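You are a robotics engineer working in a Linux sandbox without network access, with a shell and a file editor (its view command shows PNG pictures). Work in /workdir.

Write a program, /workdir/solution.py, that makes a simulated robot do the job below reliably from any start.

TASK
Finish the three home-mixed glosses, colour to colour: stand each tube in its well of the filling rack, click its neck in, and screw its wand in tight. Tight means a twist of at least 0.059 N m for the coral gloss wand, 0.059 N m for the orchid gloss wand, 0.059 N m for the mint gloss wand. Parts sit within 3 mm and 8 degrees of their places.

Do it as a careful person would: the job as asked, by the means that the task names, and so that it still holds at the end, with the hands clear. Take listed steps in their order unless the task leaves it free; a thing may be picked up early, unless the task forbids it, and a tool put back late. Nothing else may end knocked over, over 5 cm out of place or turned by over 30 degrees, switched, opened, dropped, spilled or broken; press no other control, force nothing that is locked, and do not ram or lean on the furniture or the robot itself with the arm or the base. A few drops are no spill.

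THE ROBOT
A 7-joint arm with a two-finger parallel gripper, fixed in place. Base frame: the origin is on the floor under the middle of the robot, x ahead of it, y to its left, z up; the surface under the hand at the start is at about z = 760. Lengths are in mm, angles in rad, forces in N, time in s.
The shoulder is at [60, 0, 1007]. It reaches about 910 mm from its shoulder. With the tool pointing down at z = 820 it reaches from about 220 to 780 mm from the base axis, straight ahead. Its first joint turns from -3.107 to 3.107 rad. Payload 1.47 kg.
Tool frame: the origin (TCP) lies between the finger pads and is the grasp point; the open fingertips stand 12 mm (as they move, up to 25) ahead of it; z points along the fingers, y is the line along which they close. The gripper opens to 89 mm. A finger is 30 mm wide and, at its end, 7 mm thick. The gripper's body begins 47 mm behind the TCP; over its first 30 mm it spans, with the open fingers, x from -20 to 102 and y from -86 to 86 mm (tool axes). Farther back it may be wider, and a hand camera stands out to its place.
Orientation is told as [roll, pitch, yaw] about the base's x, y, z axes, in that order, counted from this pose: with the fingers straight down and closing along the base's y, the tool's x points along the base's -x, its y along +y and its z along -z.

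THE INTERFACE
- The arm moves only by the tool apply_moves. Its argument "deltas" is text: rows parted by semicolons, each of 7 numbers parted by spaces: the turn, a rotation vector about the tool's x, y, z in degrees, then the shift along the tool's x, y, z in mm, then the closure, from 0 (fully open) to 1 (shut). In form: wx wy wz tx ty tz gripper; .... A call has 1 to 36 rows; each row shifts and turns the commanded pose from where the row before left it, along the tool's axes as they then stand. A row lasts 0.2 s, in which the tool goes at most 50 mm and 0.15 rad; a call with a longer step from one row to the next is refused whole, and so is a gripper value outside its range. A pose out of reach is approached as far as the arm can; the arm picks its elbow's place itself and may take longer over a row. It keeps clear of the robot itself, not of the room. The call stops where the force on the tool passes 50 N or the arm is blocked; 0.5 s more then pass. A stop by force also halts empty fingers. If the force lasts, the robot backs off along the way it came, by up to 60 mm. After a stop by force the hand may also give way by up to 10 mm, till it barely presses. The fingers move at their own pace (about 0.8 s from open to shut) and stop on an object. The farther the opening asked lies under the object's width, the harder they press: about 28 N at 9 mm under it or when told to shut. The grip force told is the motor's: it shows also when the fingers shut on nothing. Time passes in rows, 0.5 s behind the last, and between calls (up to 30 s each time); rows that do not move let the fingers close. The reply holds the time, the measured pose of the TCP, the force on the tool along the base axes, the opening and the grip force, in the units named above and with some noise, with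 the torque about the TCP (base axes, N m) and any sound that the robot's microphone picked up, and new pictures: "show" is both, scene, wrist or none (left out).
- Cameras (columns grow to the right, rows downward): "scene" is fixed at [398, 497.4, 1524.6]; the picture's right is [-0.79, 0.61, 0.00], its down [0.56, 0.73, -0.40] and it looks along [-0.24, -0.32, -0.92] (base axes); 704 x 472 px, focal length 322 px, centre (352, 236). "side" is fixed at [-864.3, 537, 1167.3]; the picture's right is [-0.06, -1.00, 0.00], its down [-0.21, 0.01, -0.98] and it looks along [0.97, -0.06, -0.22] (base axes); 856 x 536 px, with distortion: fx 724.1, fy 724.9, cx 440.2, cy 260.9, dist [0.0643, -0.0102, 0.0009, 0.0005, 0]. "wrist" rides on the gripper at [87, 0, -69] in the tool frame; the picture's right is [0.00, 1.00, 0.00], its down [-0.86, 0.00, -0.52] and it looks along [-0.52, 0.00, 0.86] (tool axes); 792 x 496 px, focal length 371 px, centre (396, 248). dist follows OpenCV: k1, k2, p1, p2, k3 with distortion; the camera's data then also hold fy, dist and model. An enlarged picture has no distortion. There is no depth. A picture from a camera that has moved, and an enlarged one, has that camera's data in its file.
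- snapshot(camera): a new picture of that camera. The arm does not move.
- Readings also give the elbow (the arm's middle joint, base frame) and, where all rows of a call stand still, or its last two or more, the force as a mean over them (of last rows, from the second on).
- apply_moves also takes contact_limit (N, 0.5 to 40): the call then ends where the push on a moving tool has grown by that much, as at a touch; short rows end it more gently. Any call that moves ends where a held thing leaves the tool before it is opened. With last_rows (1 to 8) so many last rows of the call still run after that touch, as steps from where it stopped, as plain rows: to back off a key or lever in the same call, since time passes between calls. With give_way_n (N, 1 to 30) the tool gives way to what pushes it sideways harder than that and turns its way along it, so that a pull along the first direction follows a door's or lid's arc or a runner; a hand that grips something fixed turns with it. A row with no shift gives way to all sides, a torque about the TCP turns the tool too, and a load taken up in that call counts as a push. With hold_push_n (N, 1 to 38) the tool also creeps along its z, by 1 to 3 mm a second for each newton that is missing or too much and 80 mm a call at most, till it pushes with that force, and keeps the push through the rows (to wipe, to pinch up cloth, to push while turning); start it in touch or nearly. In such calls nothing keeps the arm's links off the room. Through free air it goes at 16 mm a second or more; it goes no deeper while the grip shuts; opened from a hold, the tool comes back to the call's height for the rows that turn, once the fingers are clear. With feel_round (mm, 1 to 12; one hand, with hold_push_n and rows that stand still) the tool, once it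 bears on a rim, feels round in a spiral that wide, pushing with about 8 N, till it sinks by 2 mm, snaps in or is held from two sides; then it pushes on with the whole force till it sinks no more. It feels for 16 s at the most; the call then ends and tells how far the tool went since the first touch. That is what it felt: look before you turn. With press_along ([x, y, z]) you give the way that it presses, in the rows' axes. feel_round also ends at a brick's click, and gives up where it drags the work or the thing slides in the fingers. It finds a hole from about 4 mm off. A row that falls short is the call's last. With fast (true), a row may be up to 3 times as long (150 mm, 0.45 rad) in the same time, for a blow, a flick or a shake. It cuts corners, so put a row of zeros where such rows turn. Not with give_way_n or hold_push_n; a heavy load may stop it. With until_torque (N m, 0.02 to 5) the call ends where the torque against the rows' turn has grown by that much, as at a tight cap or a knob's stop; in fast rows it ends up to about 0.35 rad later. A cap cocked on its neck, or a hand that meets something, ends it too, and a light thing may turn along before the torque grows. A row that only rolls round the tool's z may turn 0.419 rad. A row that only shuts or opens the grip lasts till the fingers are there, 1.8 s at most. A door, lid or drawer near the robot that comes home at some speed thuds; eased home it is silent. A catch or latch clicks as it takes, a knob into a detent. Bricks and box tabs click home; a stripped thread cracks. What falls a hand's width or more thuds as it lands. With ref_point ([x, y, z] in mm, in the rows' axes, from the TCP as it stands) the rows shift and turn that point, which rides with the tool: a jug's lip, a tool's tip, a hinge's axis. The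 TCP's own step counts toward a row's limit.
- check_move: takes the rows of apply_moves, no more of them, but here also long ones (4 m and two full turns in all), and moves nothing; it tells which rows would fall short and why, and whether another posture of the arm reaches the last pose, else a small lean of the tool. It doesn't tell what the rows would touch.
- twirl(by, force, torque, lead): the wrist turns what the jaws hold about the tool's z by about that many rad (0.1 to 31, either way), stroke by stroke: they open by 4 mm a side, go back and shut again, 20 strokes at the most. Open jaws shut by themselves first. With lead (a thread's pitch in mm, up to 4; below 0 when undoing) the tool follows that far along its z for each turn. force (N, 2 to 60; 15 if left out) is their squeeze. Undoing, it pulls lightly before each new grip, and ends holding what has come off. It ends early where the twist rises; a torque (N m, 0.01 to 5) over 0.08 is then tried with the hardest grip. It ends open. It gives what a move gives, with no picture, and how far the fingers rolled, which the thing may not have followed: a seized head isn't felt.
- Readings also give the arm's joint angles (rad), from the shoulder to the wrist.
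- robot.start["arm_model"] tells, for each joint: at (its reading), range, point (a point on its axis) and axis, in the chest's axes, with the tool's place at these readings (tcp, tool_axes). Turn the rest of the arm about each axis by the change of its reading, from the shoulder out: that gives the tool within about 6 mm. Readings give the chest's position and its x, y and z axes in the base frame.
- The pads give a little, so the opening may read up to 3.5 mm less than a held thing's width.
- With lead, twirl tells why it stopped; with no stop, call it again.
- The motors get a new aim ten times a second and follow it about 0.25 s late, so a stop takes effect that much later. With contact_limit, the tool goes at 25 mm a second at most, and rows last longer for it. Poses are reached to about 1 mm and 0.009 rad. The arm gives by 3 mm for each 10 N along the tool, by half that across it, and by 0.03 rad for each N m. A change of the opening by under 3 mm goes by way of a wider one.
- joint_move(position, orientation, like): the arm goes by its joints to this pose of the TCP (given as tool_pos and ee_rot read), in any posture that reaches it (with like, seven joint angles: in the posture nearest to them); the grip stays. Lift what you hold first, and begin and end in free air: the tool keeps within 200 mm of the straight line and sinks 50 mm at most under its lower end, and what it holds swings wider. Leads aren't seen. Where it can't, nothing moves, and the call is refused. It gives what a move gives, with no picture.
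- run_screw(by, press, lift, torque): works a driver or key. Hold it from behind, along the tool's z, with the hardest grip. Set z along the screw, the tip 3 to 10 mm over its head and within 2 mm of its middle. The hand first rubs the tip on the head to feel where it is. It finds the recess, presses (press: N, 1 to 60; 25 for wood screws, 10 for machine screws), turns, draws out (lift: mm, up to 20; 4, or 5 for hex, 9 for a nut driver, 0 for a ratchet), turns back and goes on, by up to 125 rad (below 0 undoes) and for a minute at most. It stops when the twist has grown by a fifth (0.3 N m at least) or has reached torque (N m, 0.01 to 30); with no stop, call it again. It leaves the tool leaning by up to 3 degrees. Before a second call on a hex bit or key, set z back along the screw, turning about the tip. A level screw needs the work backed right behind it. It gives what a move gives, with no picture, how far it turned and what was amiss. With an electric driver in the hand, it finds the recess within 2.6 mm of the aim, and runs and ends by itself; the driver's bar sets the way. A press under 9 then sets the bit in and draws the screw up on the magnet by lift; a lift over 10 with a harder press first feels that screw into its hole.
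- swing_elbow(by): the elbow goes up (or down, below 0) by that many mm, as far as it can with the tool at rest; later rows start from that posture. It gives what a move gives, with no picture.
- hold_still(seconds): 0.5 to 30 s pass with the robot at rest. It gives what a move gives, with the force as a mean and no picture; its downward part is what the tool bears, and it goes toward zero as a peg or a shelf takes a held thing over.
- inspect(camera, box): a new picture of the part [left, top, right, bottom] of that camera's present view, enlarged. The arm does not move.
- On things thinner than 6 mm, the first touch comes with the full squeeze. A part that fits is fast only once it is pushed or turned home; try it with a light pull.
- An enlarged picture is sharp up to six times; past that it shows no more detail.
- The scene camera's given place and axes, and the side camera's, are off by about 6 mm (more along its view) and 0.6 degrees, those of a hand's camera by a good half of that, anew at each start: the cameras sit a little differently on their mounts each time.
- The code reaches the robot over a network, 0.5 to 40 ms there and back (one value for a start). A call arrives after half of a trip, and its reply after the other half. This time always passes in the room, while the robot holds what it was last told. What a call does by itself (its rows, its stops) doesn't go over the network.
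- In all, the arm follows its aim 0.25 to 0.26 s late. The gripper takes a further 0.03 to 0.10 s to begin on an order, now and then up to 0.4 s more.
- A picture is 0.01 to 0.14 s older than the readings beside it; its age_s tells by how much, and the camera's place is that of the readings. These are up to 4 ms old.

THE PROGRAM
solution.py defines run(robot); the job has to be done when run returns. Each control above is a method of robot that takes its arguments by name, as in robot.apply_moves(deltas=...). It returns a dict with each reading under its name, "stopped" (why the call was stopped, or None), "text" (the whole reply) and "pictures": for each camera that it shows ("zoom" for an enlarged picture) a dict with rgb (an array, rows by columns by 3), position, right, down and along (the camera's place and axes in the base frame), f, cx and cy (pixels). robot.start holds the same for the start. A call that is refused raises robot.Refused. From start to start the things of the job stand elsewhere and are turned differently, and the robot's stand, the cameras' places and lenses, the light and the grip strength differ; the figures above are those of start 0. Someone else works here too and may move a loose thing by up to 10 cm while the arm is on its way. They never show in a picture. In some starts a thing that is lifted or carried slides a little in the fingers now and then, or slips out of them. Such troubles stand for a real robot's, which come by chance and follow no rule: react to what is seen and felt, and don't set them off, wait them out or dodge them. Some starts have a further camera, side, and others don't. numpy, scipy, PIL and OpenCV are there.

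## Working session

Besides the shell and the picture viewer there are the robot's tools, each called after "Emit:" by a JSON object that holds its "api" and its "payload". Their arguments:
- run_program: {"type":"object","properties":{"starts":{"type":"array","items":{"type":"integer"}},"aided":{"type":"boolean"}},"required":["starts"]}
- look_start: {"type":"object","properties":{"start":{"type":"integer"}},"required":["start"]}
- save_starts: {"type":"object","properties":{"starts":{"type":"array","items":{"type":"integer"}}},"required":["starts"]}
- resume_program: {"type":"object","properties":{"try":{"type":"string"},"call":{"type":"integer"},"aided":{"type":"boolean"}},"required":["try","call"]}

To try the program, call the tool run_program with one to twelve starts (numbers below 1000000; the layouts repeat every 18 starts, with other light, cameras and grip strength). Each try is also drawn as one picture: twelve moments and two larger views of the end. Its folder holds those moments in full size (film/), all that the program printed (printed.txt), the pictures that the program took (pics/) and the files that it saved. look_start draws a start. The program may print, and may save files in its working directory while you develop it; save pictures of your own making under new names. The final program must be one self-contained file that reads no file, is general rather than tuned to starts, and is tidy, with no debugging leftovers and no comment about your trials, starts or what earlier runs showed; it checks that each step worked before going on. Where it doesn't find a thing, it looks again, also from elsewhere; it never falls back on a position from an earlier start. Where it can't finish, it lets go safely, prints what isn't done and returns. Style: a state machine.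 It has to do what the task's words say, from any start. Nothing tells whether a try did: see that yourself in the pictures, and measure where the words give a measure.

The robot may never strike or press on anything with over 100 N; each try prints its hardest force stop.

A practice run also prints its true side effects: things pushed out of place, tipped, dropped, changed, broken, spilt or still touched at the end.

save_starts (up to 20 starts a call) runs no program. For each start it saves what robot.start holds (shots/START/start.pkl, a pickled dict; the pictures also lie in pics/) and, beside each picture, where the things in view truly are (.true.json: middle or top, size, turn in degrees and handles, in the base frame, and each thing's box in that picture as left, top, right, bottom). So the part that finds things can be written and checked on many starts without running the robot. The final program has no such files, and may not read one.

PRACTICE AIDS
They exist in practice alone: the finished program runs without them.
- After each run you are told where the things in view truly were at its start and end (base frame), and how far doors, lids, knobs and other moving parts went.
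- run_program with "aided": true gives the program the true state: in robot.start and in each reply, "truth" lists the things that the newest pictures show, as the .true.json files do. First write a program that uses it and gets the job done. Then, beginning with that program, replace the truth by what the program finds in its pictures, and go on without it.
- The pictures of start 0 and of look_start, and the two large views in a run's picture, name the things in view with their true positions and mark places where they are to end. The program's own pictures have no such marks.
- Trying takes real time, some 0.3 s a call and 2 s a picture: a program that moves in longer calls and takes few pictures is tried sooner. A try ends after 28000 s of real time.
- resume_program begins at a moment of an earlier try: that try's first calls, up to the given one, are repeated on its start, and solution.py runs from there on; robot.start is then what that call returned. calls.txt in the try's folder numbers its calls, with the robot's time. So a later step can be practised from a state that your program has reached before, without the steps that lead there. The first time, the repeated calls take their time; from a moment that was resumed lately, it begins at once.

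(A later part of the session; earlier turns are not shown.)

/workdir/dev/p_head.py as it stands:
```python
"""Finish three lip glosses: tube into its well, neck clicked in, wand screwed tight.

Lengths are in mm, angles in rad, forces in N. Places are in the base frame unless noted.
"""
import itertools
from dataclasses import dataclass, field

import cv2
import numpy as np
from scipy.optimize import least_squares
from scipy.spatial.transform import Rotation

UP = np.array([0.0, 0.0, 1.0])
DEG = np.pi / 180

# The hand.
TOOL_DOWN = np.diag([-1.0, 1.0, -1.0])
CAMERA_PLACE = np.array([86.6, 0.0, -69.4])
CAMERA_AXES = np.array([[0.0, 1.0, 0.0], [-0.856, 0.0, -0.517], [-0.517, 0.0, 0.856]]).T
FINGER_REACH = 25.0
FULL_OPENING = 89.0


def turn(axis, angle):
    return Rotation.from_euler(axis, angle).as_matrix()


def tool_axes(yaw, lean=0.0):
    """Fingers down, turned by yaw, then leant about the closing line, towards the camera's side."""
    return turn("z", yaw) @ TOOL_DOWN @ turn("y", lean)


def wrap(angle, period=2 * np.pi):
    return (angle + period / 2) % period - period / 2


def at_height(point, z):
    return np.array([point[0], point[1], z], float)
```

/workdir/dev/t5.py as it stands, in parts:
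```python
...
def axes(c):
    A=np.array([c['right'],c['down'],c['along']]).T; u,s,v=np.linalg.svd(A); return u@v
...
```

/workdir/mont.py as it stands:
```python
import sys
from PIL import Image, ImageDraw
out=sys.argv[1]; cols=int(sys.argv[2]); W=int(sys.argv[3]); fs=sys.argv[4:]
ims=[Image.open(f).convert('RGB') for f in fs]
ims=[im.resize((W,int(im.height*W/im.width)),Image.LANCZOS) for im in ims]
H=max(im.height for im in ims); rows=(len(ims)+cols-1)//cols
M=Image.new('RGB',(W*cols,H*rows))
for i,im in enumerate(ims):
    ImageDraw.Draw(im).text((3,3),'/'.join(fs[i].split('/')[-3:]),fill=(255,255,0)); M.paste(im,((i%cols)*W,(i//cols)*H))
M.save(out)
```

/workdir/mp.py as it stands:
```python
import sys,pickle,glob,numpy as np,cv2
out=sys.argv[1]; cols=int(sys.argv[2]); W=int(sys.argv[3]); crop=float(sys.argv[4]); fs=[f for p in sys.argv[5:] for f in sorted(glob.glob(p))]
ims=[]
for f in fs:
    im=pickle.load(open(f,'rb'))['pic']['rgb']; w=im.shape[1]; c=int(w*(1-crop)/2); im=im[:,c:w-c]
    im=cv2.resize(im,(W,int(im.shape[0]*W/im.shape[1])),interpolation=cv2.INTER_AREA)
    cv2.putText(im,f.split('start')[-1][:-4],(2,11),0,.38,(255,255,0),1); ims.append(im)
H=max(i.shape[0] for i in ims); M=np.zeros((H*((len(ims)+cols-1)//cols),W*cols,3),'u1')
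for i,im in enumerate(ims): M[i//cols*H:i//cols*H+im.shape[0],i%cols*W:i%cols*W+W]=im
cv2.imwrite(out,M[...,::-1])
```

```bash
cd /workdir; export OMP_NUM_THREADS=1; cat > dev/p_view.py <<'E'


class View:
    """A picture of the hand camera, with the camera's pose corrected by its mounting error."""

    def __init__(self, picture, mount):
        self.rgb = picture["rgb"].astype(np.float32)
        self.focal = picture["f"]
        self.middle = np.array([picture["cx"], picture["cy"]]) - 0.5
        self.told_place = np.array(picture["position"], float)
        self.told_axes = Rotation.from_matrix(
            np.array([picture["right"], picture["down"], picture["along"]]).T).as_matrix()
        self.remount(mount)
        hue = cv2.cvtColor(self.rgb / 255, cv2.COLOR_RGB2HSV)[..., 0]
        chroma = self.rgb.max(axis=2) - self.rgb.min(axis=2)
        self.channels = {colour: chroma * np.clip(2 - np.abs(wrap(hue - middle, 360)) / half, 0, 1)
                         for colour, (middle, half) in HUES.items()}
        self.channels["tint"] = np.max(list(self.channels.values()), axis=0)
        self.channels["light"] = self.rgb[..., 1].copy()
        self.channels["white"] = self.rgb.min(axis=2)

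    def remount(self, mount):
        self.place = self.told_place + self.told_axes @ mount[:3]
        self.axes = self.told_axes @ Rotation.from_rotvec(mount[3:]).as_matrix()

    def project(self, points):
        seen = (points - self.place) @ self.axes
        return seen[..., :2] / np.maximum(seen[..., 2:], 1.0) * self.focal + self.middle

    def rays(self, pixels):
        slopes = (pixels - self.middle) / self.focal
        return np.concatenate([slopes, np.ones_like(slopes[..., :1])], axis=-1) @ self.axes.T

    def on_plane(self, pixels, z):
        rays = self.rays(pixels)
        return self.place + rays * ((z - self.place[2]) / rays[..., 2])[..., None]

    def read(self, channel, points):
        """The channel's values at a two-dimensional array of points; NaN outside the picture."""
        return lookup(self.channels[channel], self.project(points))


def lookup(image, pixels):
    return cv2.remap(image, pixels.astype(np.float32), None, cv2.INTER_LINEAR, borderValue=[np.nan] * 4)


def contrast(inner, outer):
    """From -1 to 1: how clearly the inner value exceeds the outer one."""
    return np.nan_to_num(np.clip((inner - outer) / (0.3 * (inner + outer) + 8), -1, 1))


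@dataclass
class Pose:
    """Something upright: the middle of its top, and its turn about the vertical."""
    top: np.ndarray
    yaw: float

    def at(self, local):
        return self.top + np.asarray(local, float) @ turn("z", self.yaw).T

    def local(self, points):
        return (points - self.top) @ turn("z", self.yaw)


@dataclass
class Outline:
    """A level edge of a thing, across which a channel falls in the direction of the normals."""
    channel: str
    points: np.ndarray
    normals: np.ndarray

    @classmethod
    def rectangle(cls, channel, middle, length, width, count=8, sign=1):
        points, normals = [], []
        for along, across, run, half in ((0, 1, length, width / 2), (1, 0, width, length / 2)):
            for side, share in itertools.product((-1, 1), np.linspace(-0.38, 0.38, count)):
                points.append(middle + np.eye(3)[along] * share * run + np.eye(3)[across] * side * half)
                normals.append(np.eye(3)[across] * side * sign)
        return cls(channel, np.array(points), np.array(normals))

    @classmethod
    def circle(cls, channel, middle, diameter, count=32, sign=1):
        angles = np.arange(count) * 2 * np.pi / count
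        normals = np.c_[np.cos(angles), np.sin(angles), np.zeros(count)]
        return cls(channel, middle + normals * diameter / 2, normals * sign)


def scan(view, outlines, guess, radius, swing, cell=2.5, turn_step=3 * DEG):
    """Tries all places within radius and turns within swing of the guess; gives the best and its score."""
    half = int(radius / cell)
    rim = int(max(np.linalg.norm(o.points[:, :2], axis=1).max() for o in outlines) / cell) + 3
    steps = np.arange(-half - rim, half + rim + 1) * cell
    grid = np.stack(np.meshgrid(steps, steps, [0.0], indexing="ij"), axis=-1)[:, :, 0] + guess.top
    maps = [view.read(o.channel, grid + UP * o.points[0, 2]) for o in outlines]
    size, best, most = 2 * half + 1, guess, -1.0
    for yaw in guess.yaw + turn_step * np.arange(-round(swing / turn_step), round(swing / turn_step) + 1):
        total, spin = np.zeros((size, size), np.float32), turn("z", yaw)[:2].T
        for outline, image in zip(outlines, maps):
            inner, outer = (np.rint((outline.points + side * 1.3 * cell * outline.normals)[::2] @ spin / cell)
                            .astype(int) + rim for side in (-1, 1))
            for (i, j), (k, m) in zip(inner, outer):
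                total += contrast(image[i:i + size, j:j + size], image[k:k + size, m:m + size])
        total /= sum(len(o.points[::2]) for o in outlines)
        if total.max() > most:
            i, j = np.unravel_index(total.argmax(), total.shape)
            best, most = Pose(grid[i + rim, j + rim], yaw), float(total.max())
    return best, most


@dataclass
class Trace:
    """The pixels at which a view shows the edges of some outlines."""
    view: View
    pixels: np.ndarray
    points: np.ndarray
    normals: np.ndarray
    share: float

    @classmethod
    def follow(cls, view, outlines, pose, reach):
        offsets, found = np.linspace(-reach, reach, 61), []
        for outline in outlines:
            across = pose.at(outline.points[:, None] + offsets[:, None] * outline.normals[:, None])
            values = cv2.GaussianBlur(view.read(outline.channel, across), (0, 0), 2.5, sigmaY=0.01)
            fall = np.nan_to_num(-np.gradient(values, axis=1))
            rows, peak = np.arange(len(fall)), fall[:, 1:-1].argmax(axis=1) + 1
            before, top, after = (fall[rows, peak + k] for k in (-1, 0, 1))
            fine = np.clip((after - before) / (2 * (2 * top - before - after) + 1e-6), -1, 1)
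            edge = outline.points + (offsets[peak] + fine * reach / 30)[:, None] * outline.normals
            clear = contrast(values[rows, np.maximum(peak - 15, 0)], values[rows, np.minimum(peak + 15, 60)]) > 0.3
            found.append((view.project(pose.at(edge))[clear], outline.points[clear], outline.normals[clear]))
        pixels, points, normals = (np.concatenate(column) for column in zip(*found))
        return cls(view, pixels, points, normals, len(pixels) / sum(len(o.points) for o in outlines))

    def misses(self, pose):
        seen = pose.local(self.view.on_plane(self.pixels, pose.top[2] + self.points[:, 2]))
        return ((seen - self.points) * self.normals).sum(axis=1)

    def agreement(self, pose, tolerance=0.7):
        return self.share * np.mean(np.abs(self.misses(pose)) < tolerance) if self.share else 0.0


def fit(view, outlines, pose, reaches=(3.0, 2.0, 1.5)):
    """Refines a pose on the outlines' edges; gives it with the share of the edges that agree."""
    for reach in reaches:
        trace = Trace.follow(view, outlines, pose, reach)
        if trace.share < 0.2:
            return pose, 0.0

        def moved(x, start=pose):
            return Pose(start.top + [x[0], x[1], 0], start.yaw + x[2] / 50)

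        pose = moved(least_squares(lambda x: np.r_[trace.misses(moved(x)), 0.02 * x], np.zeros(3),
                                   loss="soft_l1", f_scale=0.2, max_nfev=25).x)
    return pose, trace.agreement(pose)


def calibrate(views, outlines, pose):
    """The camera's mounting error and the pose with which all views of one thing agree best."""
    traces = []
    for view in views:
        rough = scan(view, outlines, pose, 20, 3 * DEG, cell=1.5, turn_step=DEG)[0]
        traces.append(Trace.follow(view, outlines, fit(view, outlines, rough)[0], 2.0))

    def apply(x):
        for view in views:
            view.remount(np.r_[x[:3], x[3:6] / 300])
        return Pose(pose.top + x[6:9], pose.yaw + x[9] / 100)

    def misses(x):
        trial = apply(x)
        return np.concatenate([trace.misses(trial) - x[10] for trace in traces] + [0.01 * x])

    x = least_squares(misses, np.zeros(11), method="lm", max_nfev=200).x
    x = least_squares(misses, x, loss="soft_l1", f_scale=0.15, max_nfev=30).x
    pose = apply(x)
    return np.r_[x[:3], x[3:6] / 300], pose, min(trace.agreement(pose) for trace in traces)
E
cat > dev/p_things.py <<'E'


@dataclass
class Fixture:
    name: str
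    size: tuple
    outlines: list

    def pose_on(self, table, point, yaw=0.0):
        return Pose(at_height(point, table + self.size[2]), yaw)


SLOTS = (-1, 0, 1)
LABELS = [np.array([62.0 * k, -20.0, 0.0]) for k in SLOTS]
WELLS = [np.array([62.0 * k, 9.0, 0.0]) for k in SLOTS]
HOMES = {"tube": [np.array([56.0 * k, 28.0, 48.0]) for k in SLOTS],
         "neck": [np.array([56.0 * k, -28.0, 20.4]) for k in SLOTS],
         "wand": [np.array([56.0 * k, 0.0, 38.0]) for k in SLOTS]}
LABEL_OUTLINES = [Outline.rectangle("tint", label, 52, 22) for label in LABELS]
RACK = Fixture("rack", (200, 70, 34), LABEL_OUTLINES + [
    Outline.rectangle("light", well, 24, 24, count=2, sign=-1) for well in WELLS])
BOARD = Fixture("board", (170, 105, 16), [Outline.rectangle("light", np.zeros(3), 170, 105, count=16)] + [
    Outline.rectangle("tint", home - 10 * UP, 22, 22, count=2) for home in HOMES["neck"]])
BLOCK = Fixture("wand block", (170, 60, 62), [Outline.rectangle("light", np.zeros(3), 170, 60, count=16)] + [
    Outline.circle("tint", home, 21, count=12) for home in HOMES["wand"]])
E
cat >> dev/p_head.py <<'E'

# The middle and half width of each colour's hue, in degrees.
HUES = {"coral": (10.0, 8.0), "orchid": (285.0, 20.0), "mint": (152.0, 25.0)}
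E
sed -i 's/^CAMERA_PLACE = .*/CAMERA_PLACE = np.array([86.65, 0.0, -69.3])/' dev/p_head.py
cat > dev/common.py <<'E'
import pickle,glob,time,sys
for _f in ('p_head','p_view','p_things'): exec(open(f'/workdir/dev/{_f}.py').read())
np.set_printoptions(precision=2,suppress=True,linewidth=170)
def L(p): return pickle.load(open(sorted(glob.glob(p))[0],'rb'))
E
cat > dev/t7.py <<'E'
exec(open('dev/common.py').read())
TN={'rack':'filling rack','board':'tube board','wand block':'mint gloss wand'}
M={}
for s in (1,2,6,8,9,14):
    T=L(f'runs/009_start{s}/007*')['T']; best={}
    for f in sorted(glob.glob(f'runs/009_start{s}/*survey.pkl')):
        v=View(L(f)['pic'],np.zeros(6)); c=v.on_plane(np.array([396.,170]),790); o=[]
        for F in (RACK,BOARD,BLOCK):
            t=time.time(); p,sc=scan(v,F.outlines,F.pose_on(760,c),360,np.pi,cell=3,turn_step=4*DEG); t=time.time()-t
            e=np.linalg.norm(p.top[:2]-T[TN[F.name]]['centre'][:2]); o.append(f"{F.name} {sc:.2f} e{e:.0f} y{wrap(p.yaw/DEG-T[TN[F.name]]['yaw'],360):.0f} {t:.1f}s |")
            if sc>best.get(F.name,(0,0))[1]: best[F.name]=p,sc
        print(s,*o)
    V=[View(L(f)['pic'],np.zeros(6)) for f in sorted(glob.glob(f'runs/009_start{s}/*cal?.pkl'))]
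    t=time.time(); m,p,a=calibrate(V,LABEL_OUTLINES,best['rack'][0]); M[s]=m,p.top,p.yaw
    print('   cal',m[:3],m[3:]/DEG,p.top,round(p.yaw/DEG,2),round(a,2),T['filling rack']['centre'],round(time.time()-t,1))
pickle.dump(M,open('dev/mounts.pkl','wb'))
E
timeout 550 python dev/t7.py
```

```text
1 rack 0.92 e9 y1 3.0s | board 0.37 e270 y1 2.2s | wand block 0.99 e8 y-179 2.4s |
1 rack 0.95 e9 y1 3.0s | board 0.90 e10 y1 2.3s | wand block 0.78 e12 y-179 2.3s |
   cal [ 1.32 -3.43 -2.68] [0.39 0.48 0.01] [320.75 461.96 794.24] -44.89 1.0 [322.0, 463.0, 777.0] 0.3
2 rack 0.95 e6 y1 2.9s | board 0.86 e6 y1 2.2s | wand block 0.87 e2 y177 2.7s |
2 rack 0.99 e5 y1 3.4s | board 1.00 e5 y1 2.7s | wand block 0.44 e516 y25 3.3s |
   cal [-2.11 -0.14 -3.41] [-0.2  -0.11  0.2 ] [499.83 357.53 794.27] -45.16 1.0 [498.0, 357.0, 777.0] 0.5
6 rack 0.92 e5 y1 3.8s | board 0.48 e18 y-178 3.0s | wand block 0.99 e5 y177 3.2s |
6 rack 0.95 e4 y1 3.9s | board 0.97 e4 y2 2.8s | wand block 0.55 e505 y153 3.3s |
   cal [ 2.34  0.38 -4.81] [ 0.1  -0.17  0.39] [426.45 427.47 794.03] -45.24 1.0 [428.0, 428.0, 777.0] 0.5
8 rack 0.90 e9 y1 3.6s | board 0.40 e278 y7 2.7s | wand block 0.60 e5 y-3 2.9s |
8 rack 0.95 e7 y1 3.5s | board 0.72 e8 y-1 2.7s | wand block 0.53 e295 y-19 3.1s |
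   cal [-1.6   4.11 -3.08] [-0.27 -0.23 -0.1 ] [463.09 464.14 794.48] -44.86 0.92 [463.0, 463.0, 777.0] 0.6
9 rack 0.96 e3 y1 3.8s | board 0.77 e7 y-1 2.8s | wand block 0.97 e8 y-2 3.3s |
9 rack 0.99 e5 y1 3.9s | board 1.00 e4 y-1 2.9s | wand block 0.52 e480 y138 3.2s |
   cal [ 0.61  0.18 -2.04] [0.6  0.12 0.05] [427.9  287.73 794.61] -45.48 0.99 [428.0, 287.0, 777.0] 0.5
14 rack 0.91 e8 y1 3.6s | board 0.41 e222 y-6 2.7s | wand block 0.65 e3 y-4 3.2s |
14 rack 0.94 e7 y1 3.9s | board 0.72 e9 y-2 2.9s | wand block 0.47 e476 y4 3.2s |
   cal [-1.67  2.24  3.98] [-0.28  0.09 -0.07] [462.59 464.62 794.1 ] -45.16 1.0 [463.0, 463.0, 777.0] 0.5
```

```bash
cd /workdir; export OMP_NUM_THREADS=1; python - <<'E'
import re
s=open('dev/p_view.py').read()
s=s.replace('''    """A picture of the hand camera, with the camera's pose corrected by its mounting error."""

    def __init__(self, picture, mount):''','''    """A picture of the hand camera; mount is the camera's shift and turn from its nominal seat."""

    def __init__(self, picture, tool_place, tool_axes, mount):''')
s=s.replace('''        self.told_place = np.array(picture["position"], float)
        self.told_axes = Rotation.from_matrix(
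            np.array([picture["right"], picture["down"], picture["along"]]).T).as_matrix()
''','''        self.tool_place, self.tool_axes = tool_place, tool_axes
''')
s=s.replace('''        self.place = self.told_place + self.told_axes @ mount[:3]
        self.axes = self.told_axes @ Rotation.from_rotvec(mount[3:]).as_matrix()
''','''        self.place = self.tool_place + self.tool_axes @ (CAMERA_PLACE + mount[:3])
        self.axes = self.tool_axes @ CAMERA_AXES @ Rotation.from_rotvec(mount[3:]).as_matrix()
''')
s=s.replace('''    maps = [view.read(o.channel, grid + UP * o.points[0, 2]) for o in outlines]
''','''    maps = [1.7 * np.log(13 + lookup(view.channels[o.channel], view.project(grid + UP * o.points[0, 2]), True))
            for o in outlines]
''')
s=s.replace('''total += contrast(image[i:i + size, j:j + size], image[k:k + size, m:m + size])''','''total += np.clip(image[i:i + size, j:j + size] - image[k:k + size, m:m + size], -1, 1)''')
s=s.replace('''def lookup(image, pixels):
    return cv2.remap(image, pixels.astype(np.float32), None, cv2.INTER_LINEAR, borderValue=[np.nan] * 4)''','''def lookup(image, pixels, extend=False):
    border = cv2.BORDER_REPLICATE if extend else cv2.BORDER_CONSTANT
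    return cv2.remap(image, pixels.astype(np.float32), None, cv2.INTER_LINEAR, None, border, [np.nan] * 4)''')
open('dev/p_view.py','w').write(s)
s=open('dev/p_head.py').read()
s=s.replace("CAMERA_AXES = np.array([[0.0, 1.0, 0.0], [-0.856, 0.0, -0.517], [-0.517, 0.0, 0.856]]).T","CAMERA_AXES = Rotation.from_euler(\"zy\", [90, -31.13], degrees=True).as_matrix()")
open('dev/p_head.py','w').write(s)
E
cat >> dev/common.py <<'E'
def mk(d,m=np.zeros(6)):
    r=d['rep']; return View(d['pic'],np.array(r['tool_pos'],float),turn('xyz',r['ee_rot'])@TOOL_DOWN,m)
E
sed -i "s/View(L(f)\['pic'\],np.zeros(6))/mk(L(f))/" dev/t7.py; python -c "
exec(open('dev/common.py').read()); print(np.round(CAMERA_AXES.T,3).tolist())"; timeout 550 python dev/t7.py | cut -c1-150;  python mp.py m2.png 6 320 0.6 'runs/009_start[126]/*set_*coral.pkl'  'runs/009_start[126]/*set_*mint.pkl'
```

```text
[[0.0, 1.0, 0.0], [-0.856, 0.0, -0.517], [-0.517, 0.0, 0.856]]
1 rack 0.94 e8 y1 1.0s | board 0.39 e867 y73 0.7s | wand block 0.99 e7 y-179 0.8s |
1 rack 0.96 e8 y1 1.1s | board 0.93 e8 y1 0.7s | wand block 0.79 e11 y-179 0.8s |
   cal [ 5.39  2.08 -0.25] [0.18 0.22 0.46] [321.74 463.23 794.25] -45.41 1.0 [322.0, 463.0, 777.0] 0.4
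2 rack 0.96 e5 y1 1.0s | board 0.86 e6 y1 0.8s | wand block 0.87 e2 y177 0.8s |
2 rack 1.00 e4 y1 1.0s | board 1.00 e3 y1 0.9s | wand block 0.45 e519 y21 0.8s |
   cal [ 1.66 -1.91 -1.95] [-0.21 -0.17  0.3 ] [498.41 357.17 793.24] -45.22 1.0 [498.0, 357.0, 777.0] 0.5
6 rack 0.92 e4 y1 1.1s | board 0.70 e14 y2 0.8s | wand block 0.99 e4 y177 0.8s |
6 rack 0.95 e3 y1 1.0s | board 0.98 e2 y2 0.7s | wand block 0.59 e7 y1 0.8s |
   cal [ 1.32  1.34 -5.74] [0.32 0.03 0.22] [427.68 428.03 794.79] -44.99 1.0 [428.0, 428.0, 777.0] 0.4
8 rack 0.91 e10 y1 1.0s | board 0.41 e278 y7 0.8s | wand block 0.66 e5 y-3 0.8s |
8 rack 0.95 e6 y1 1.1s | board 0.76 e8 y-1 0.8s | wand block 0.59 e45 y-179 0.9s |
   cal [-1.31 -1.61 -3.95] [-0.38 -0.23 -0.15] [463.   463.31 793.79] -44.82 0.92 [463.0, 463.0, 777.0] 0.4
9 rack 0.95 e2 y1 1.0s | board 0.77 e4 y-1 0.7s | wand block 0.97 e7 y178 0.8s |
9 rack 0.99 e5 y1 1.0s | board 1.00 e4 y-1 0.8s | wand block 0.52 e479 y138 0.8s |
   cal [ 1.63  0.41 -1.23] [ 0.4   0.23 -0.45] [427.71 286.68 794.31] -44.86 0.98 [428.0, 287.0, 777.0] 0.4
14 rack 0.92 e8 y1 1.0s | board 0.42 e223 y-6 0.8s | wand block 0.80 e7 y0 0.8s |
14 rack 0.94 e6 y1 1.0s | board 0.80 e6 y2 0.7s | wand block 0.51 e428 y-72 0.8s |
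   cal [-4.12 -1.99  2.06] [-0.25  0.25 -0.37] [463.08 463.21 793.99] -44.86 1.0 [463.0, 463.0, 777.0] 0.4
```

View /workdir/m2.png

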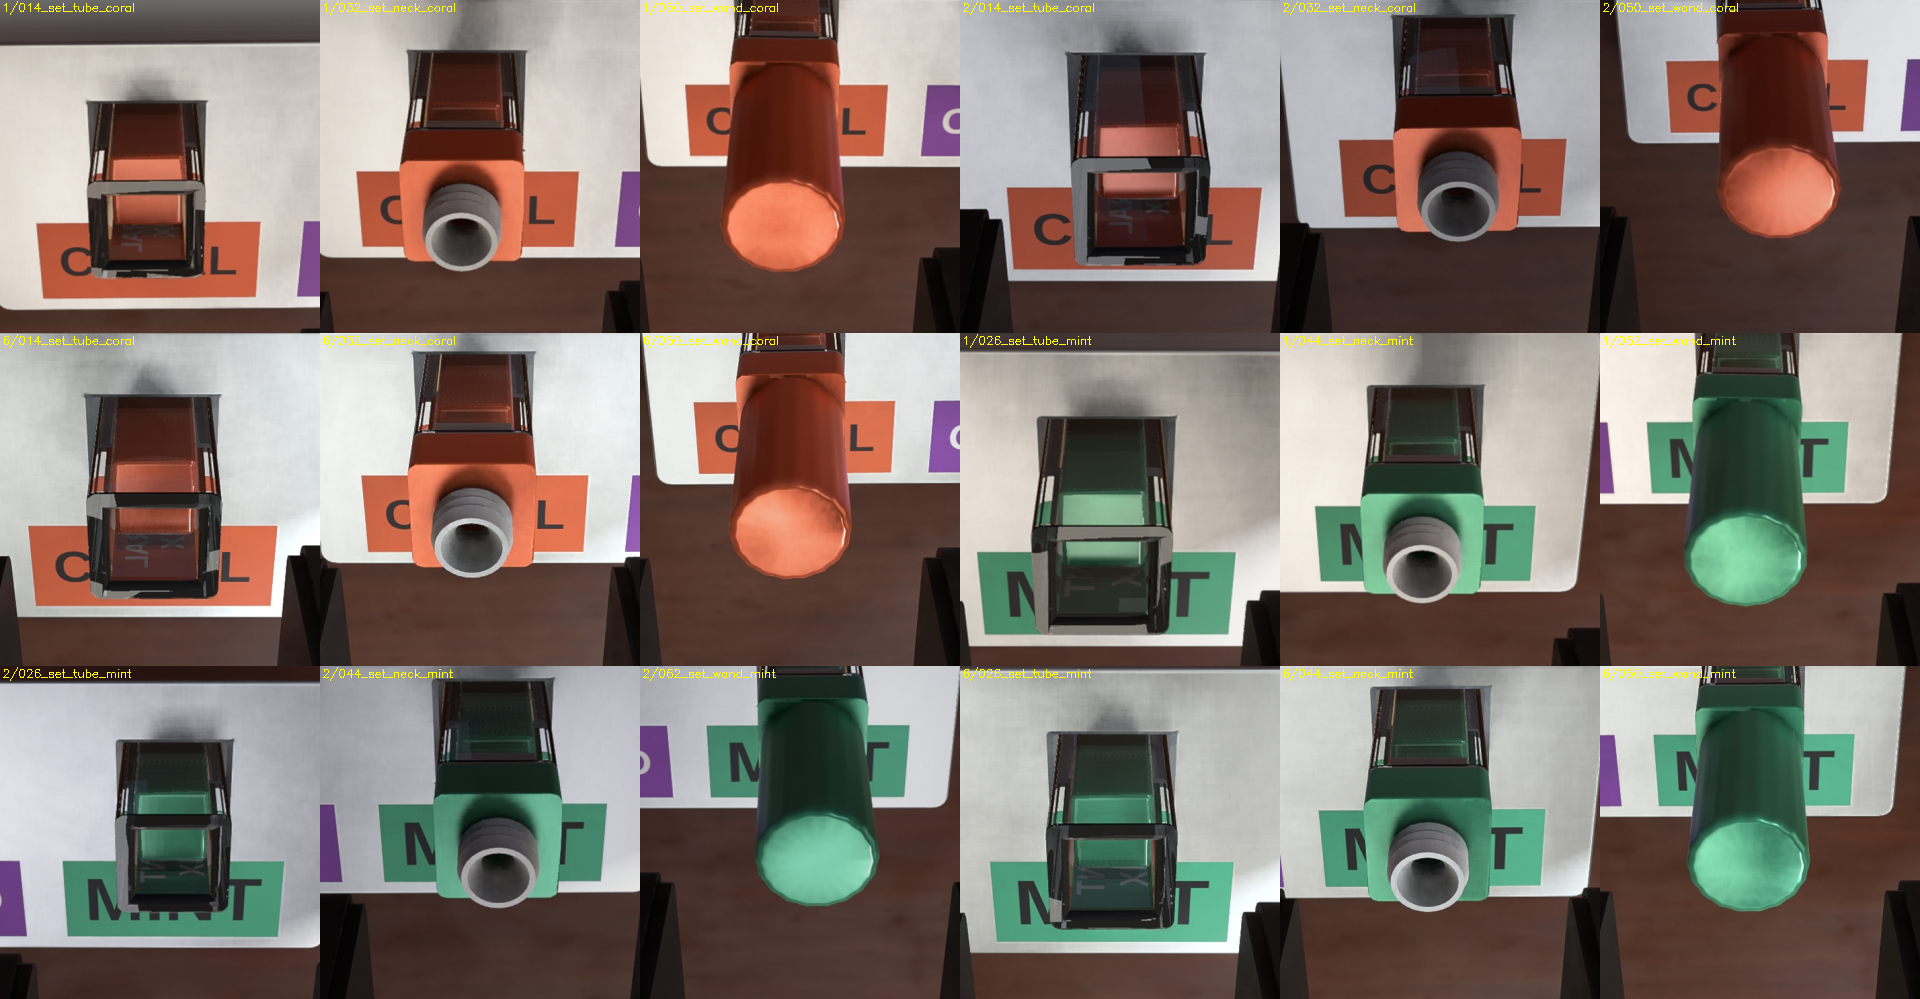

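```bash
cd /workdir; export OMP_NUM_THREADS=1; cat > dev/p_solid.py <<'E'


@dataclass
class Prism:
    """A square or round piece of a part, about the part's axis; heights count from the part's top."""
    width: float
    top: float
    bottom: float
    round: bool = False
    opaque: bool = True

    def contains(self, points, margin=0.0):
        across = np.hypot(points[..., 0], points[..., 1]) if self.round else np.abs(points[..., :2]).max(axis=-1)
        return ((across < self.width / 2 + margin) & (points[..., 2] < self.top + margin)
                & (points[..., 2] > self.bottom - margin))

    def edges(self, eye, spacing):
        """Points on the edges that an eye sees, with the edges' directions."""
        sides = 24 if self.round else 4
        angles = np.arange(sides) * 2 * np.pi / sides
        faces = np.c_[np.cos(angles), np.sin(angles), np.zeros(sides)]
        corners = (faces + np.roll(faces, 1, axis=0)) * self.width / 2 / (1 + np.cos(angles[1]))
        facing = faces @ eye > self.width / 2
        lines = []
        for k in range(sides):
            if facing[k] != facing[k - 1] or (facing[k] and not self.round):
                lines.append((corners[k] + self.top * UP, corners[k] + self.bottom * UP))
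            for z, open_to_eye in ((self.top, eye[2] > self.top), (self.bottom, eye[2] < self.bottom)):
                if facing[k] or open_to_eye:
                    lines.append((corners[k] + z * UP, corners[(k + 1) % sides] + z * UP))
        found = []
        for start, end in lines:
            length = np.linalg.norm(end - start)
            count = int(length / spacing) + 1
            found += [(start + share * (end - start), (end - start) / length)
                      for share in (np.arange(count) + 0.5) / count if length > 0]
        return found


@dataclass
class Placement:
    """A part in any posture: the middle of its top, and its axes (z runs from its foot to its top)."""
    top: np.ndarray
    axes: np.ndarray

    def at(self, local):
        return self.top + np.asarray(local, float) @ self.axes.T

    def local(self, points):
        return (points - self.top) @ self.axes

    def carried(self, place, axes):
        """This placement, given in a frame, as it is when that frame stands at place with these axes."""
        return Placement(place + axes @ self.top, axes @ self.axes)

    def seen_from(self, place, axes):
        return Placement((self.top - place) @ axes, axes.T @ self.axes)


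def visible_edges(prisms, eye, spacing=2.5):
    points, directions = map(np.array, zip(*(edge for prism in prisms for edge in prism.edges(eye, spacing))))
    toward = (eye - points) / np.linalg.norm(eye - points, axis=1, keepdims=True)
    sight = points[:, None] + np.arange(1.0, 40.0, 1.5)[:, None] * toward[:, None]
    hidden = np.any([prism.contains(sight, -0.3).any(axis=1) for prism in prisms if prism.opaque], axis=0)
    return (points[~hidden], directions[~hidden]) if np.ndim(hidden) else (points, directions)


def edge_tensor(view, blur):
    """Per pixel, the products xx, xy and yy of the colour gradients, per width of the blur."""
    image = cv2.GaussianBlur(np.log(view.rgb + 25), (0, 0), blur)
    across, down = (cv2.Sobel(image, cv2.CV_32F, *order, scale=blur / 8) for order in ((1, 0), (0, 1)))
    return np.dstack([(a * b).sum(axis=2) for a, b in ((across, across), (across, down), (down, down))])


def edge_scores(view, tensor, prisms, guess, tops, axes):
    """For each placement (tops, axes) near the guess: how well its edges lie on edges of the picture."""
    points, directions = visible_edges(prisms, guess.local(view.place))
    world = tops[:, None] + points @ axes.transpose(0, 2, 1)
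    pixels = view.project(world)
    run = view.project(world + directions @ axes.transpose(0, 2, 1)) - pixels
    x, y = np.moveaxis(run / (np.linalg.norm(run, axis=2, keepdims=True) + 1e-6), 2, 0)
    xx, xy, yy = np.moveaxis(np.nan_to_num(lookup(tensor, pixels)), 2, 0)
    crossing = np.sqrt(np.maximum(xx * y * y - 2 * xy * x * y + yy * x * x, 0))
    running = np.sqrt(np.maximum(xx * x * x + 2 * xy * x * y + yy * y * y, 0))
    return ((crossing - running) / (crossing + running + 0.06)).mean(axis=1)


def settle(views, prisms, guess, pivot, spread, blurs=(0.8, 0.4, 0.2), draws=4000):
    """The placement near the guess that best fits the views' edges, with its score.

    spread holds the expected shifts along, and turns about, the part's axes; it turns about pivot.
    """
    generator, spread = np.random.default_rng(0), np.array(spread, float)

    def placements(steps):
        axes = guess.axes @ Rotation.from_rotvec(steps[:, 3:] * spread[3:]).as_matrix()
        return guess.at(pivot + steps[:, :3] * spread[:3]) - axes @ pivot, axes

    steps, best = generator.normal(size=(draws, 6)), guess
    for blur in blurs:
        tensors = [edge_tensor(v, max(0.8, blur * v.focal / np.linalg.norm(v.place - guess.top))) for v in views]
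        for _ in range(4):
            tops, axes = placements(steps)
            scores = np.mean([edge_scores(v, t, prisms, best, tops, axes) for v, t in zip(views, tensors)], axis=0)
            order = np.argsort(0.002 * (steps ** 2).sum(axis=1) - scores)[:40]
            best, score, elite = Placement(tops[order[0]], axes[order[0]]), scores[order[0]], steps[order]
            first, second, third = generator.integers(len(elite), size=(3, 600))
            mixed = elite[first // 2] + generator.uniform(0.2, 0.8, (600, 1)) * (elite[second] - elite[third])
            steps = np.vstack([elite, mixed + generator.normal(size=mixed.shape) * 0.08 * blur])
    return best, float(score)
E
cat >> dev/p_things.py <<'E'

SHAPES = {"tube": [Prism(22, 0, -58, opaque=False), Prism(17.4, 0, 0, opaque=False), Prism(16.5, -17, -52)],
          "neck": [Prism(13.2, 0, 0, True), Prism(10.8, 0, 0, True), Prism(14.2, -1, -10, True), Prism(22, -10, -20), Prism(16, -20, -28)],
          "wand": [Prism(21, 0, -39, True), Prism(3.6, -39, -88, True)]}
E
sed -i "s/'p_view','p_things'/'p_view','p_solid','p_things'/" dev/common.py
cat >> dev/common.py <<'E'
def draw(v,prisms,pl,im=None,c=(255,255,0),r=1):
    im=v.rgb.astype('u1').copy() if im is None else im
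    for u in v.project(pl.at(visible_edges(prisms,pl.local(v.place),1.5)[0])): cv2.circle(im,tuple(np.rint(u*8).astype(int).tolist()),8*r,c,-1,cv2.LINE_AA,3)
    return im
def sheet(ims,cols,W,out='m.png'):
    ims=[cv2.resize(i,(W,int(i.shape[0]*W/i.shape[1])),interpolation=cv2.INTER_AREA) for i in ims]
    H=max(i.shape[0] for i in ims); M=np.zeros((H*((len(ims)+cols-1)//cols),W*cols,3),'u1')
    for i,im in enumerate(ims): M[i//cols*H:i//cols*H+im.shape[0],i%cols*W:i%cols*W+W]=im
    cv2.imwrite(out,M[...,::-1])
def bright(im,g=.65): return (255*(im/255.)**g).astype('u1')
LEN=dict(tube=58,neck=28,wand=90)
E
cat > dev/t8.py <<'E'
exec(open('dev/common.py').read())
M=pickle.load(open('dev/mounts.pkl','rb')); ims=[]
for kind in ('tube','neck','wand'):
  for s,col,w in ((1,'coral','held'),(2,'mint','over'),(6,'orchid','held'),(14,'coral','over'),(1,'mint','set')):
    d=L(f'runs/009_start{s}/*_{w}_{kind}_{col}.pkl'); v=mk(d,M[s][0]); t=d['T'][f'{col} gloss {kind}']
    yaw=np.arctan2(-v.tool_axes[0,1],v.tool_axes[1,1])
    g=Placement(np.array(t['centre'])+UP*LEN[kind]/2,turn('z',yaw))
    t0=time.time(); p,sc=settle([v],SHAPES[kind],g,np.array([0,0,-LEN[kind]/2]),[1.5,.4,2,.005,.03,.01]); t0=time.time()-t0
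    print(kind,s,col,w,g.local(p.at([0,0,-LEN[kind]/2]))+[0,0,LEN[kind]/2],Rotation.from_matrix(g.axes.T@p.axes).as_rotvec(degrees=True),round(sc,2),t['tilt'],round(t0,1))
    ims.append(draw(v,SHAPES[kind],p,bright(v.rgb))[:,200:592])
sheet(ims,5,392)
E
timeout 500 python dev/t8.py
```

```text
tube 1 coral held [ 1.06 -0.02 -4.36] [-0.68  1.87  0.2 ] 0.44 1 1.1
tube 2 mint over [ 0.29  0.59 -4.48] [0.33 1.24 0.35] 0.39 0 0.9
tube 6 orchid held [ 2.27 -0.73 -2.48] [ 0.24 -0.65 -0.01] 0.41 0 1.0
tube 14 coral over [ 1.37 -0.33 -4.4 ] [ 0.09 -0.7   0.47] 0.4 0 1.0
tube 1 mint set [ 0.24  0.41 -2.02] [-0.06  1.66 -0.58] 0.43 0 0.9
neck 1 coral held [ 2.2   0.14 -3.22] [-0.29  1.32 -0.12] 0.53 1 1.0
neck 2 mint over [ 0.54 -0.15 -1.98] [0.15 0.93 0.02] 0.43 0 0.8
neck 6 orchid held [ 3.28 -0.43 -1.07] [0.24 0.68 0.16] 0.36 1 0.9
neck 14 coral over [ 1.7  -0.15 -1.85] [0.05 0.32 0.89] 0.42 0 0.8
neck 1 mint set [ 2.07 -0.39 -2.13] [-0.06 -0.08 -0.25] 0.58 0 1.0
wand 1 coral held [ 1.02  0.48 -1.67] [-0.6   1.07  0.13] 0.45 1 0.7
wand 2 mint over [ 1.46 -0.36 -0.91] [-0.3   0.72 -0.17] 0.48 0 0.7
wand 6 orchid held [ 4.06 -0.38 -2.77] [ 0.1   1.65 -0.21] 0.48 0 0.7
wand 14 coral over [-0.37  0.61  0.51] [-0.19 -0.01 -0.16] 0.42 0 0.8
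wand 1 mint set [ 1.09  0.23 -3.48] [0.08 1.41 0.3 ] 0.39 0 0.7
```

View /workdir/m.png

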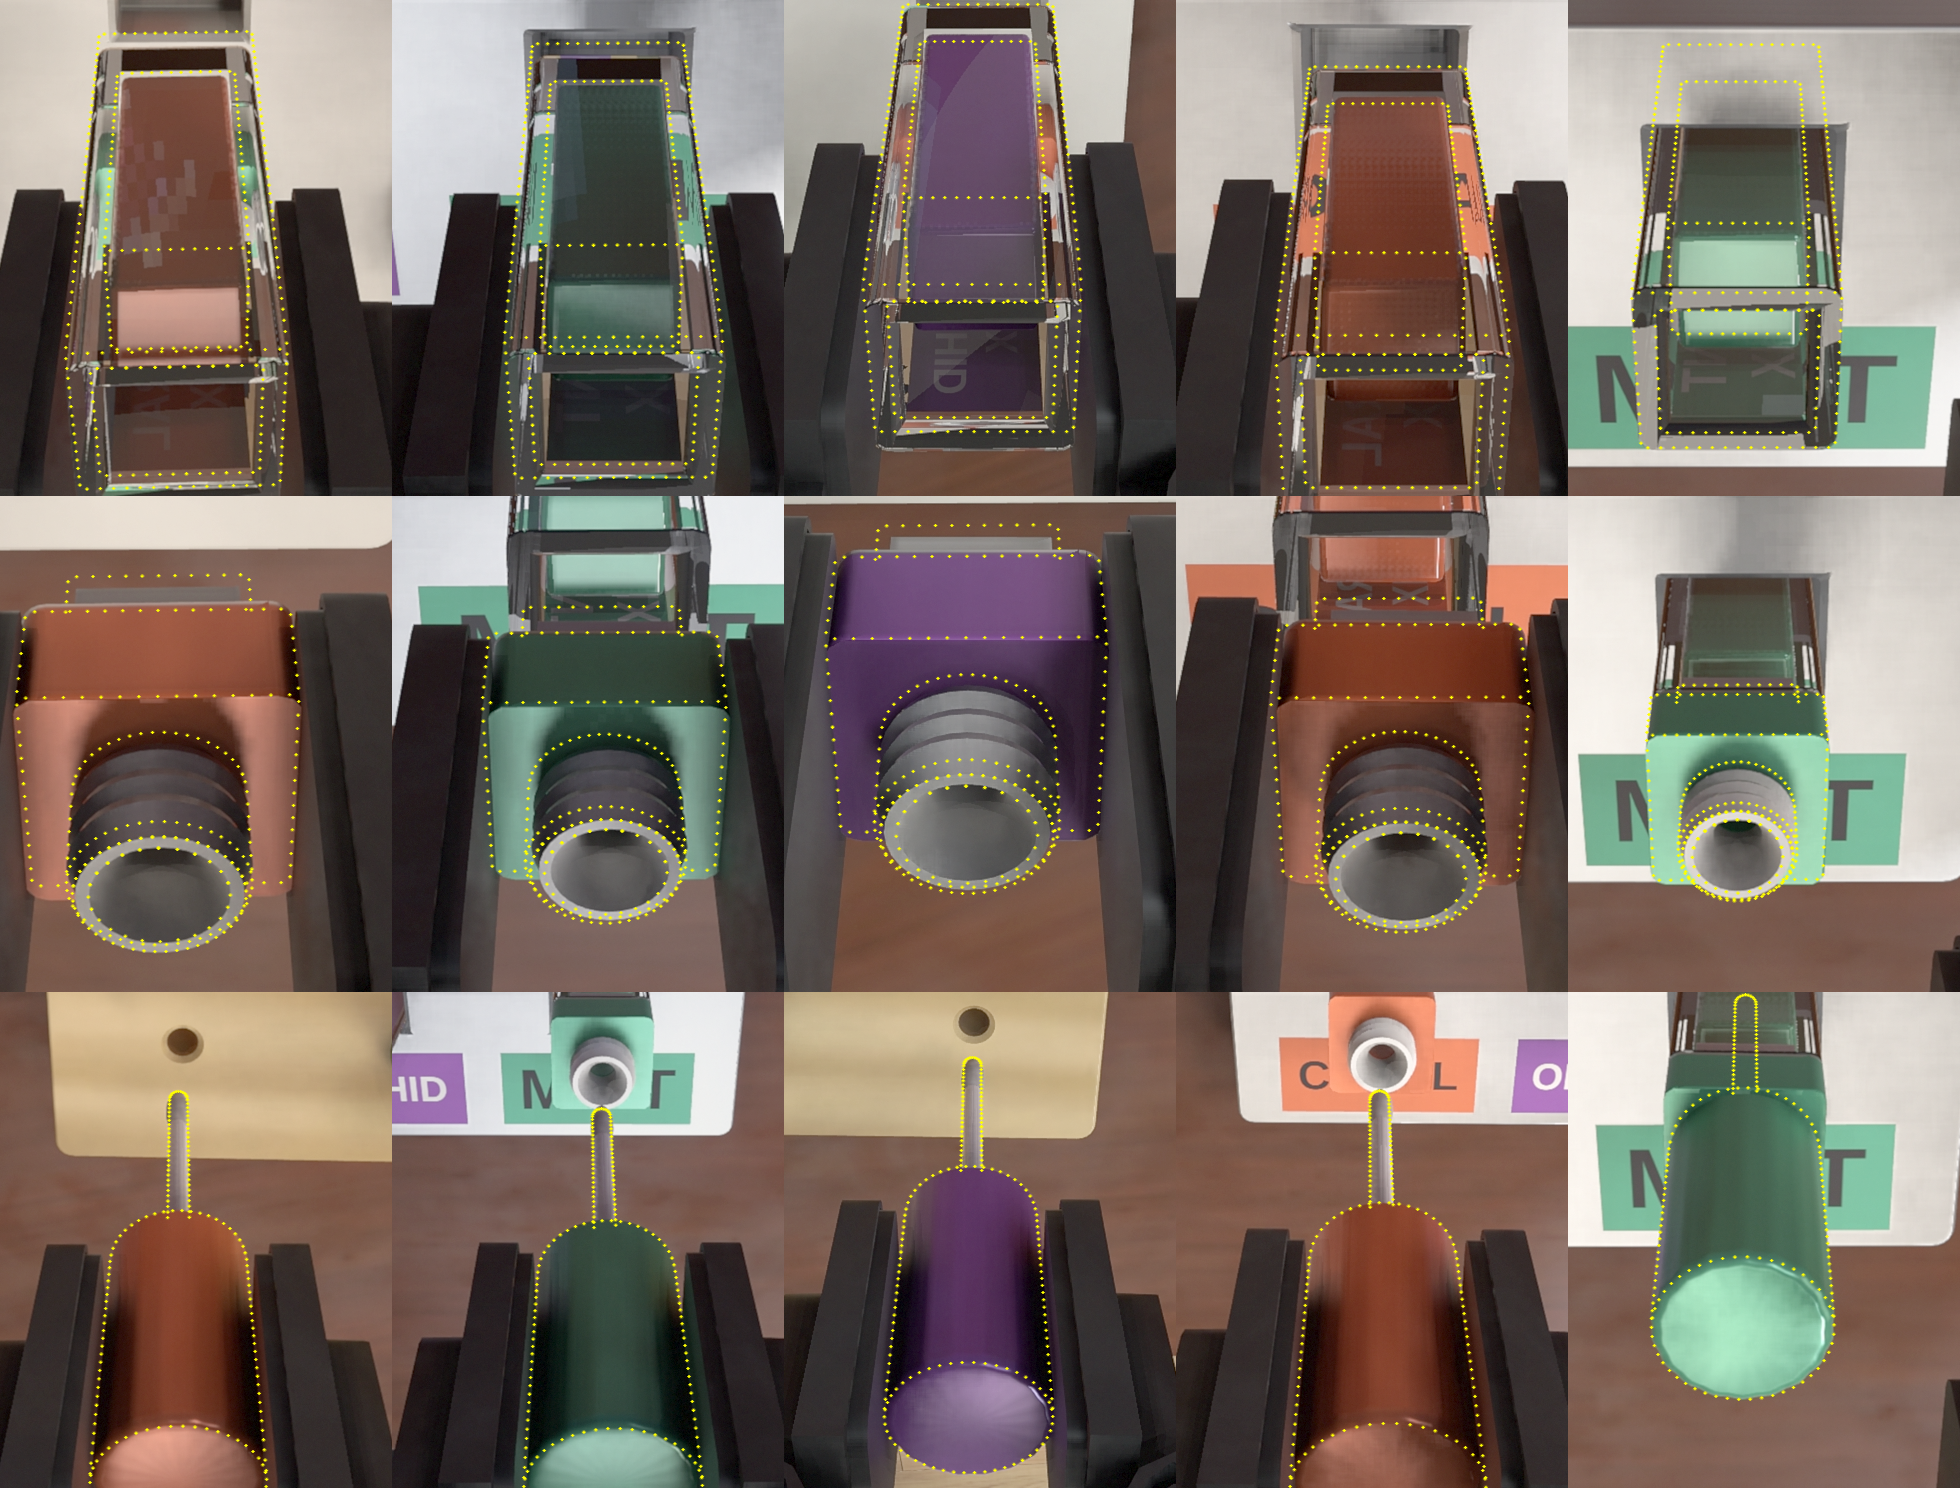

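```bash
cd /workdir; export OMP_NUM_THREADS=1; python - <<'E'
s=open('dev/p_solid.py').read()
a=s.index('@dataclass\nclass Prism'); b=s.index('@dataclass\nclass Placement')
s=s[:a]+'''@dataclass
class Prism:
    """A piece of a part: a square with rounded corners about the part's axis, between two heights."""
    width: float
    corner: float
    top: float
    bottom: float
    opaque: bool = True

    def contains(self, points, margin=0.0):
        beyond = np.maximum(np.abs(points[..., :2]) - self.width / 2 + self.corner, 0)
        return ((np.linalg.norm(beyond, axis=-1) < self.corner + margin)
                & (points[..., 2] < self.top + margin) & (points[..., 2] > self.bottom - margin))

    def edges(self, eye, spacing):
        """Points on the edges that an eye sees, and the edges' directions."""
        angles = (np.arange(4)[:, None] * 90 + np.linspace(0.1, 89.9, 9)).ravel() * DEG
        outward = np.c_[np.cos(angles), np.sin(angles), np.zeros(len(angles))]
        ring = np.sign(outward) * (self.width / 2 - self.corner) + outward * self.corner
        sides = np.roll(ring, -1, axis=0) - ring
        lengths = np.linalg.norm(sides, axis=1)
        facing = (np.cross(sides, UP) * (eye - ring)).sum(axis=1) > 0
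        marks = np.arange(spacing / 2, lengths.sum(), spacing)
        side = np.searchsorted(lengths.cumsum(), marks)
        runs = sides[side] / lengths[side, None]
        around = ring[side] + runs * (marks - lengths.cumsum() [side] + lengths[side])[:, None]
        points, directions = [], []
        for z, open_to_eye in {self.top: eye[2] > self.top, self.bottom: eye[2] < self.bottom}.items():
            seen = facing[side] | open_to_eye | (self.top == self.bottom)
            points.append(around[seen] + z * UP)
            directions.append(runs[seen])
        for corner in ring[facing != np.roll(facing, 1)]:
            points.append(corner + np.arange(self.bottom + spacing / 2, self.top, spacing)[:, None] * UP)
            directions.append(np.tile(UP, (len(points[-1]), 1)))
        return np.vstack(points), np.vstack(directions)


'''.replace('cumsum() [','cumsum()[')+s[b:]
s=s.replace("points, directions = map(np.array, zip(*(edge for prism in prisms for edge in prism.edges(eye, spacing))))","points, directions = map(np.vstack, zip(*(prism.edges(eye, spacing) for prism in prisms)))")
s=s.replace("return (points[~hidden], directions[~hidden]) if np.ndim(hidden) else (points, directions)","return points[~hidden], directions[~hidden]")
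open('dev/p_solid.py','w').write(s)
s=open('dev/p_things.py').read()
s=s[:s.index('SHAPES')]+'''SHAPES = {"tube": [Prism(22, 2, 0, -58, False), Prism(17.4, 1, 0, 0, False), Prism(15.5, 1, -13, -52)],
          "neck": [Prism(13, 6.5, 0, -10), Prism(10.8, 5.4, 0, 0, False), Prism(22, 2, -10, -20), Prism(15, 1, -20, -28)],
          "wand": [Prism(21, 10.5, 0, -39), Prism(3.4, 1.7, -39, -88)]}
'''
open('dev/p_things.py','w').write(s)
E
cat > dev/t9.py <<'E'
exec(open('dev/common.py').read())
M=pickle.load(open('dev/mounts.pkl','rb')); kind=sys.argv[1]; D=[]
for s in M:
  for f in sorted(glob.glob(f'runs/009_start{s}/*_held_{kind}_*.pkl')+glob.glob(f'runs/009_start{s}/*_over_{kind}_*.pkl'))[::2]:
    d=L(f); col=f[:-4].split('_')[-1]; v=mk(d,M[s][0]+np.r_[0,0,M[s][1][2]-794,0,0,0]); t=d['T'][f'{col} gloss {kind}']
    if d['rep']['opening']<15 or t['tilt']>1: continue
    yaw=np.arctan2(-v.tool_axes[0,1],v.tool_axes[1,1])
    g=Placement(np.array(t['centre'])+UP*LEN[kind]/2,turn('z',yaw)); ten=edge_tensor(v,max(.8,.15*v.focal/110)); v.channels=None
    D.append([v,ten,g,g])
print(len(D)); S=SHAPES[kind]; piv=np.array([0,0,-LEN[kind]/2])
rng=np.random.default_rng(0)
def total(): return np.mean([edge_scores(v,t,S,p,p.top[None],p.axes[None])[0] for v,t,g,p in D])
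for it in range(5):
    for d in D:
        v,t,g,p=d; mu=np.zeros(6); sd=np.ones(6); sp=np.array([.4,.4,.4,.004,.008,.008])
        for k in range(5):
            st=mu+sd*rng.normal(size=(300,6)); ax=g.axes@Rotation.from_rotvec(st[:,3:]*sp[3:]).as_matrix(); tp=g.at(piv+st[:,:3]*sp[:3])-ax@piv
            sc=edge_scores(v,t,S,g,tp,ax)-.012*(st**2).sum(1); o=np.argsort(-sc)[:25]; mu=st[o].mean(0); sd=st[o].std(0)+.05
        d[3]=Placement(tp[o[0]],ax[o[0]])
    off=np.mean([g.local(p.at(piv))-piv for v,t,g,p in D],0); print('off',off,total())
    for d in D: d[3]=Placement(d[3].top-d[2].axes@off,d[3].axes)
    for P in S:
        rnd=abs(P.corner*2-P.width)<.01
        for a,r in (('width',1),('corner',1),('top',2),('bottom',2)):
            if a=='corner' and rnd: continue
            flat=P.top==P.bottom
            if flat and a=='bottom': continue
            b=getattr(P,a); best=None
            def put(x):
                setattr(P,a,x)
                if rnd: P.corner=P.width/2
                if flat: P.bottom=P.top
            for x in b+np.linspace(-r,r,11)/(1+it):
                if a=='corner' and x<.4: continue
                put(x); sc=total()
                if best is None or sc>best[0]: best=sc,x
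            put(round(float(best[1]),2))
    print([(P.width,P.corner,P.top,P.bottom) for P in S])
sheet([draw(v,S,p,bright(v.rgb))[:,200:592] for v,t,g,p in D[::3][:5]],5,392,f'm_{kind}.png')
E
(timeout 500 python dev/t9.py tube > /tmp/a.txt &  timeout 500 python dev/t9.py neck >/tmp/b.txt; timeout 500 python dev/t9.py wand >/tmp/c.txt; wait); tail -n 4 /tmp/[abc].txt; python mont.py m.png 1 1960 m_tube.png m_neck.png m_wand.png
```

```text
==> /tmp/a.txt <==
off [ 0.04 -0.02 -0.04] 0.545987677823712
[(21.63, 1.73, -0.53, -58.0), (17.4, 0.5, -0.13, -0.13), (15.0, 1.7, -14.2, -52.4)]
off [ 0.03 -0.02 -0.03] 0.5456523607161272
[(21.63, 1.73, -0.53, -58.0), (17.4, 0.5, -0.13, -0.13), (15.0, 1.7, -14.2, -52.4)]

==> /tmp/b.txt <==
off [ 0.04 -0.   -0.05] 0.5716058532897643
[(12.4, 6.2, -0.2, -9.3), (10.23, 5.115, -0.27, -0.27), (22.0, 2.32, -9.2, -19.87), (14.1, 1.52, -23.77, -24.83)]
off [ 0.03  0.01 -0.04] 0.5795802551281657
[(12.4, 6.2, -0.2, -9.3), (10.31, 5.155, -0.27, -0.27), (21.96, 2.28, -9.2, -19.87), (14.02, 1.6, -23.77, -24.83)]

==> /tmp/c.txt <==
off [-0.03  0.07 -0.06] 0.4682628974510231
[(20.5, 10.25, -0.2, -38.8), (3.53, 1.765, -43.17, -87.6)]
off [-0.03  0.05 -0.05] 0.4702977856846696
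[(20.46, 10.23, -0.36, -38.8), (3.53, 1.765, -43.57, -87.6)]
```

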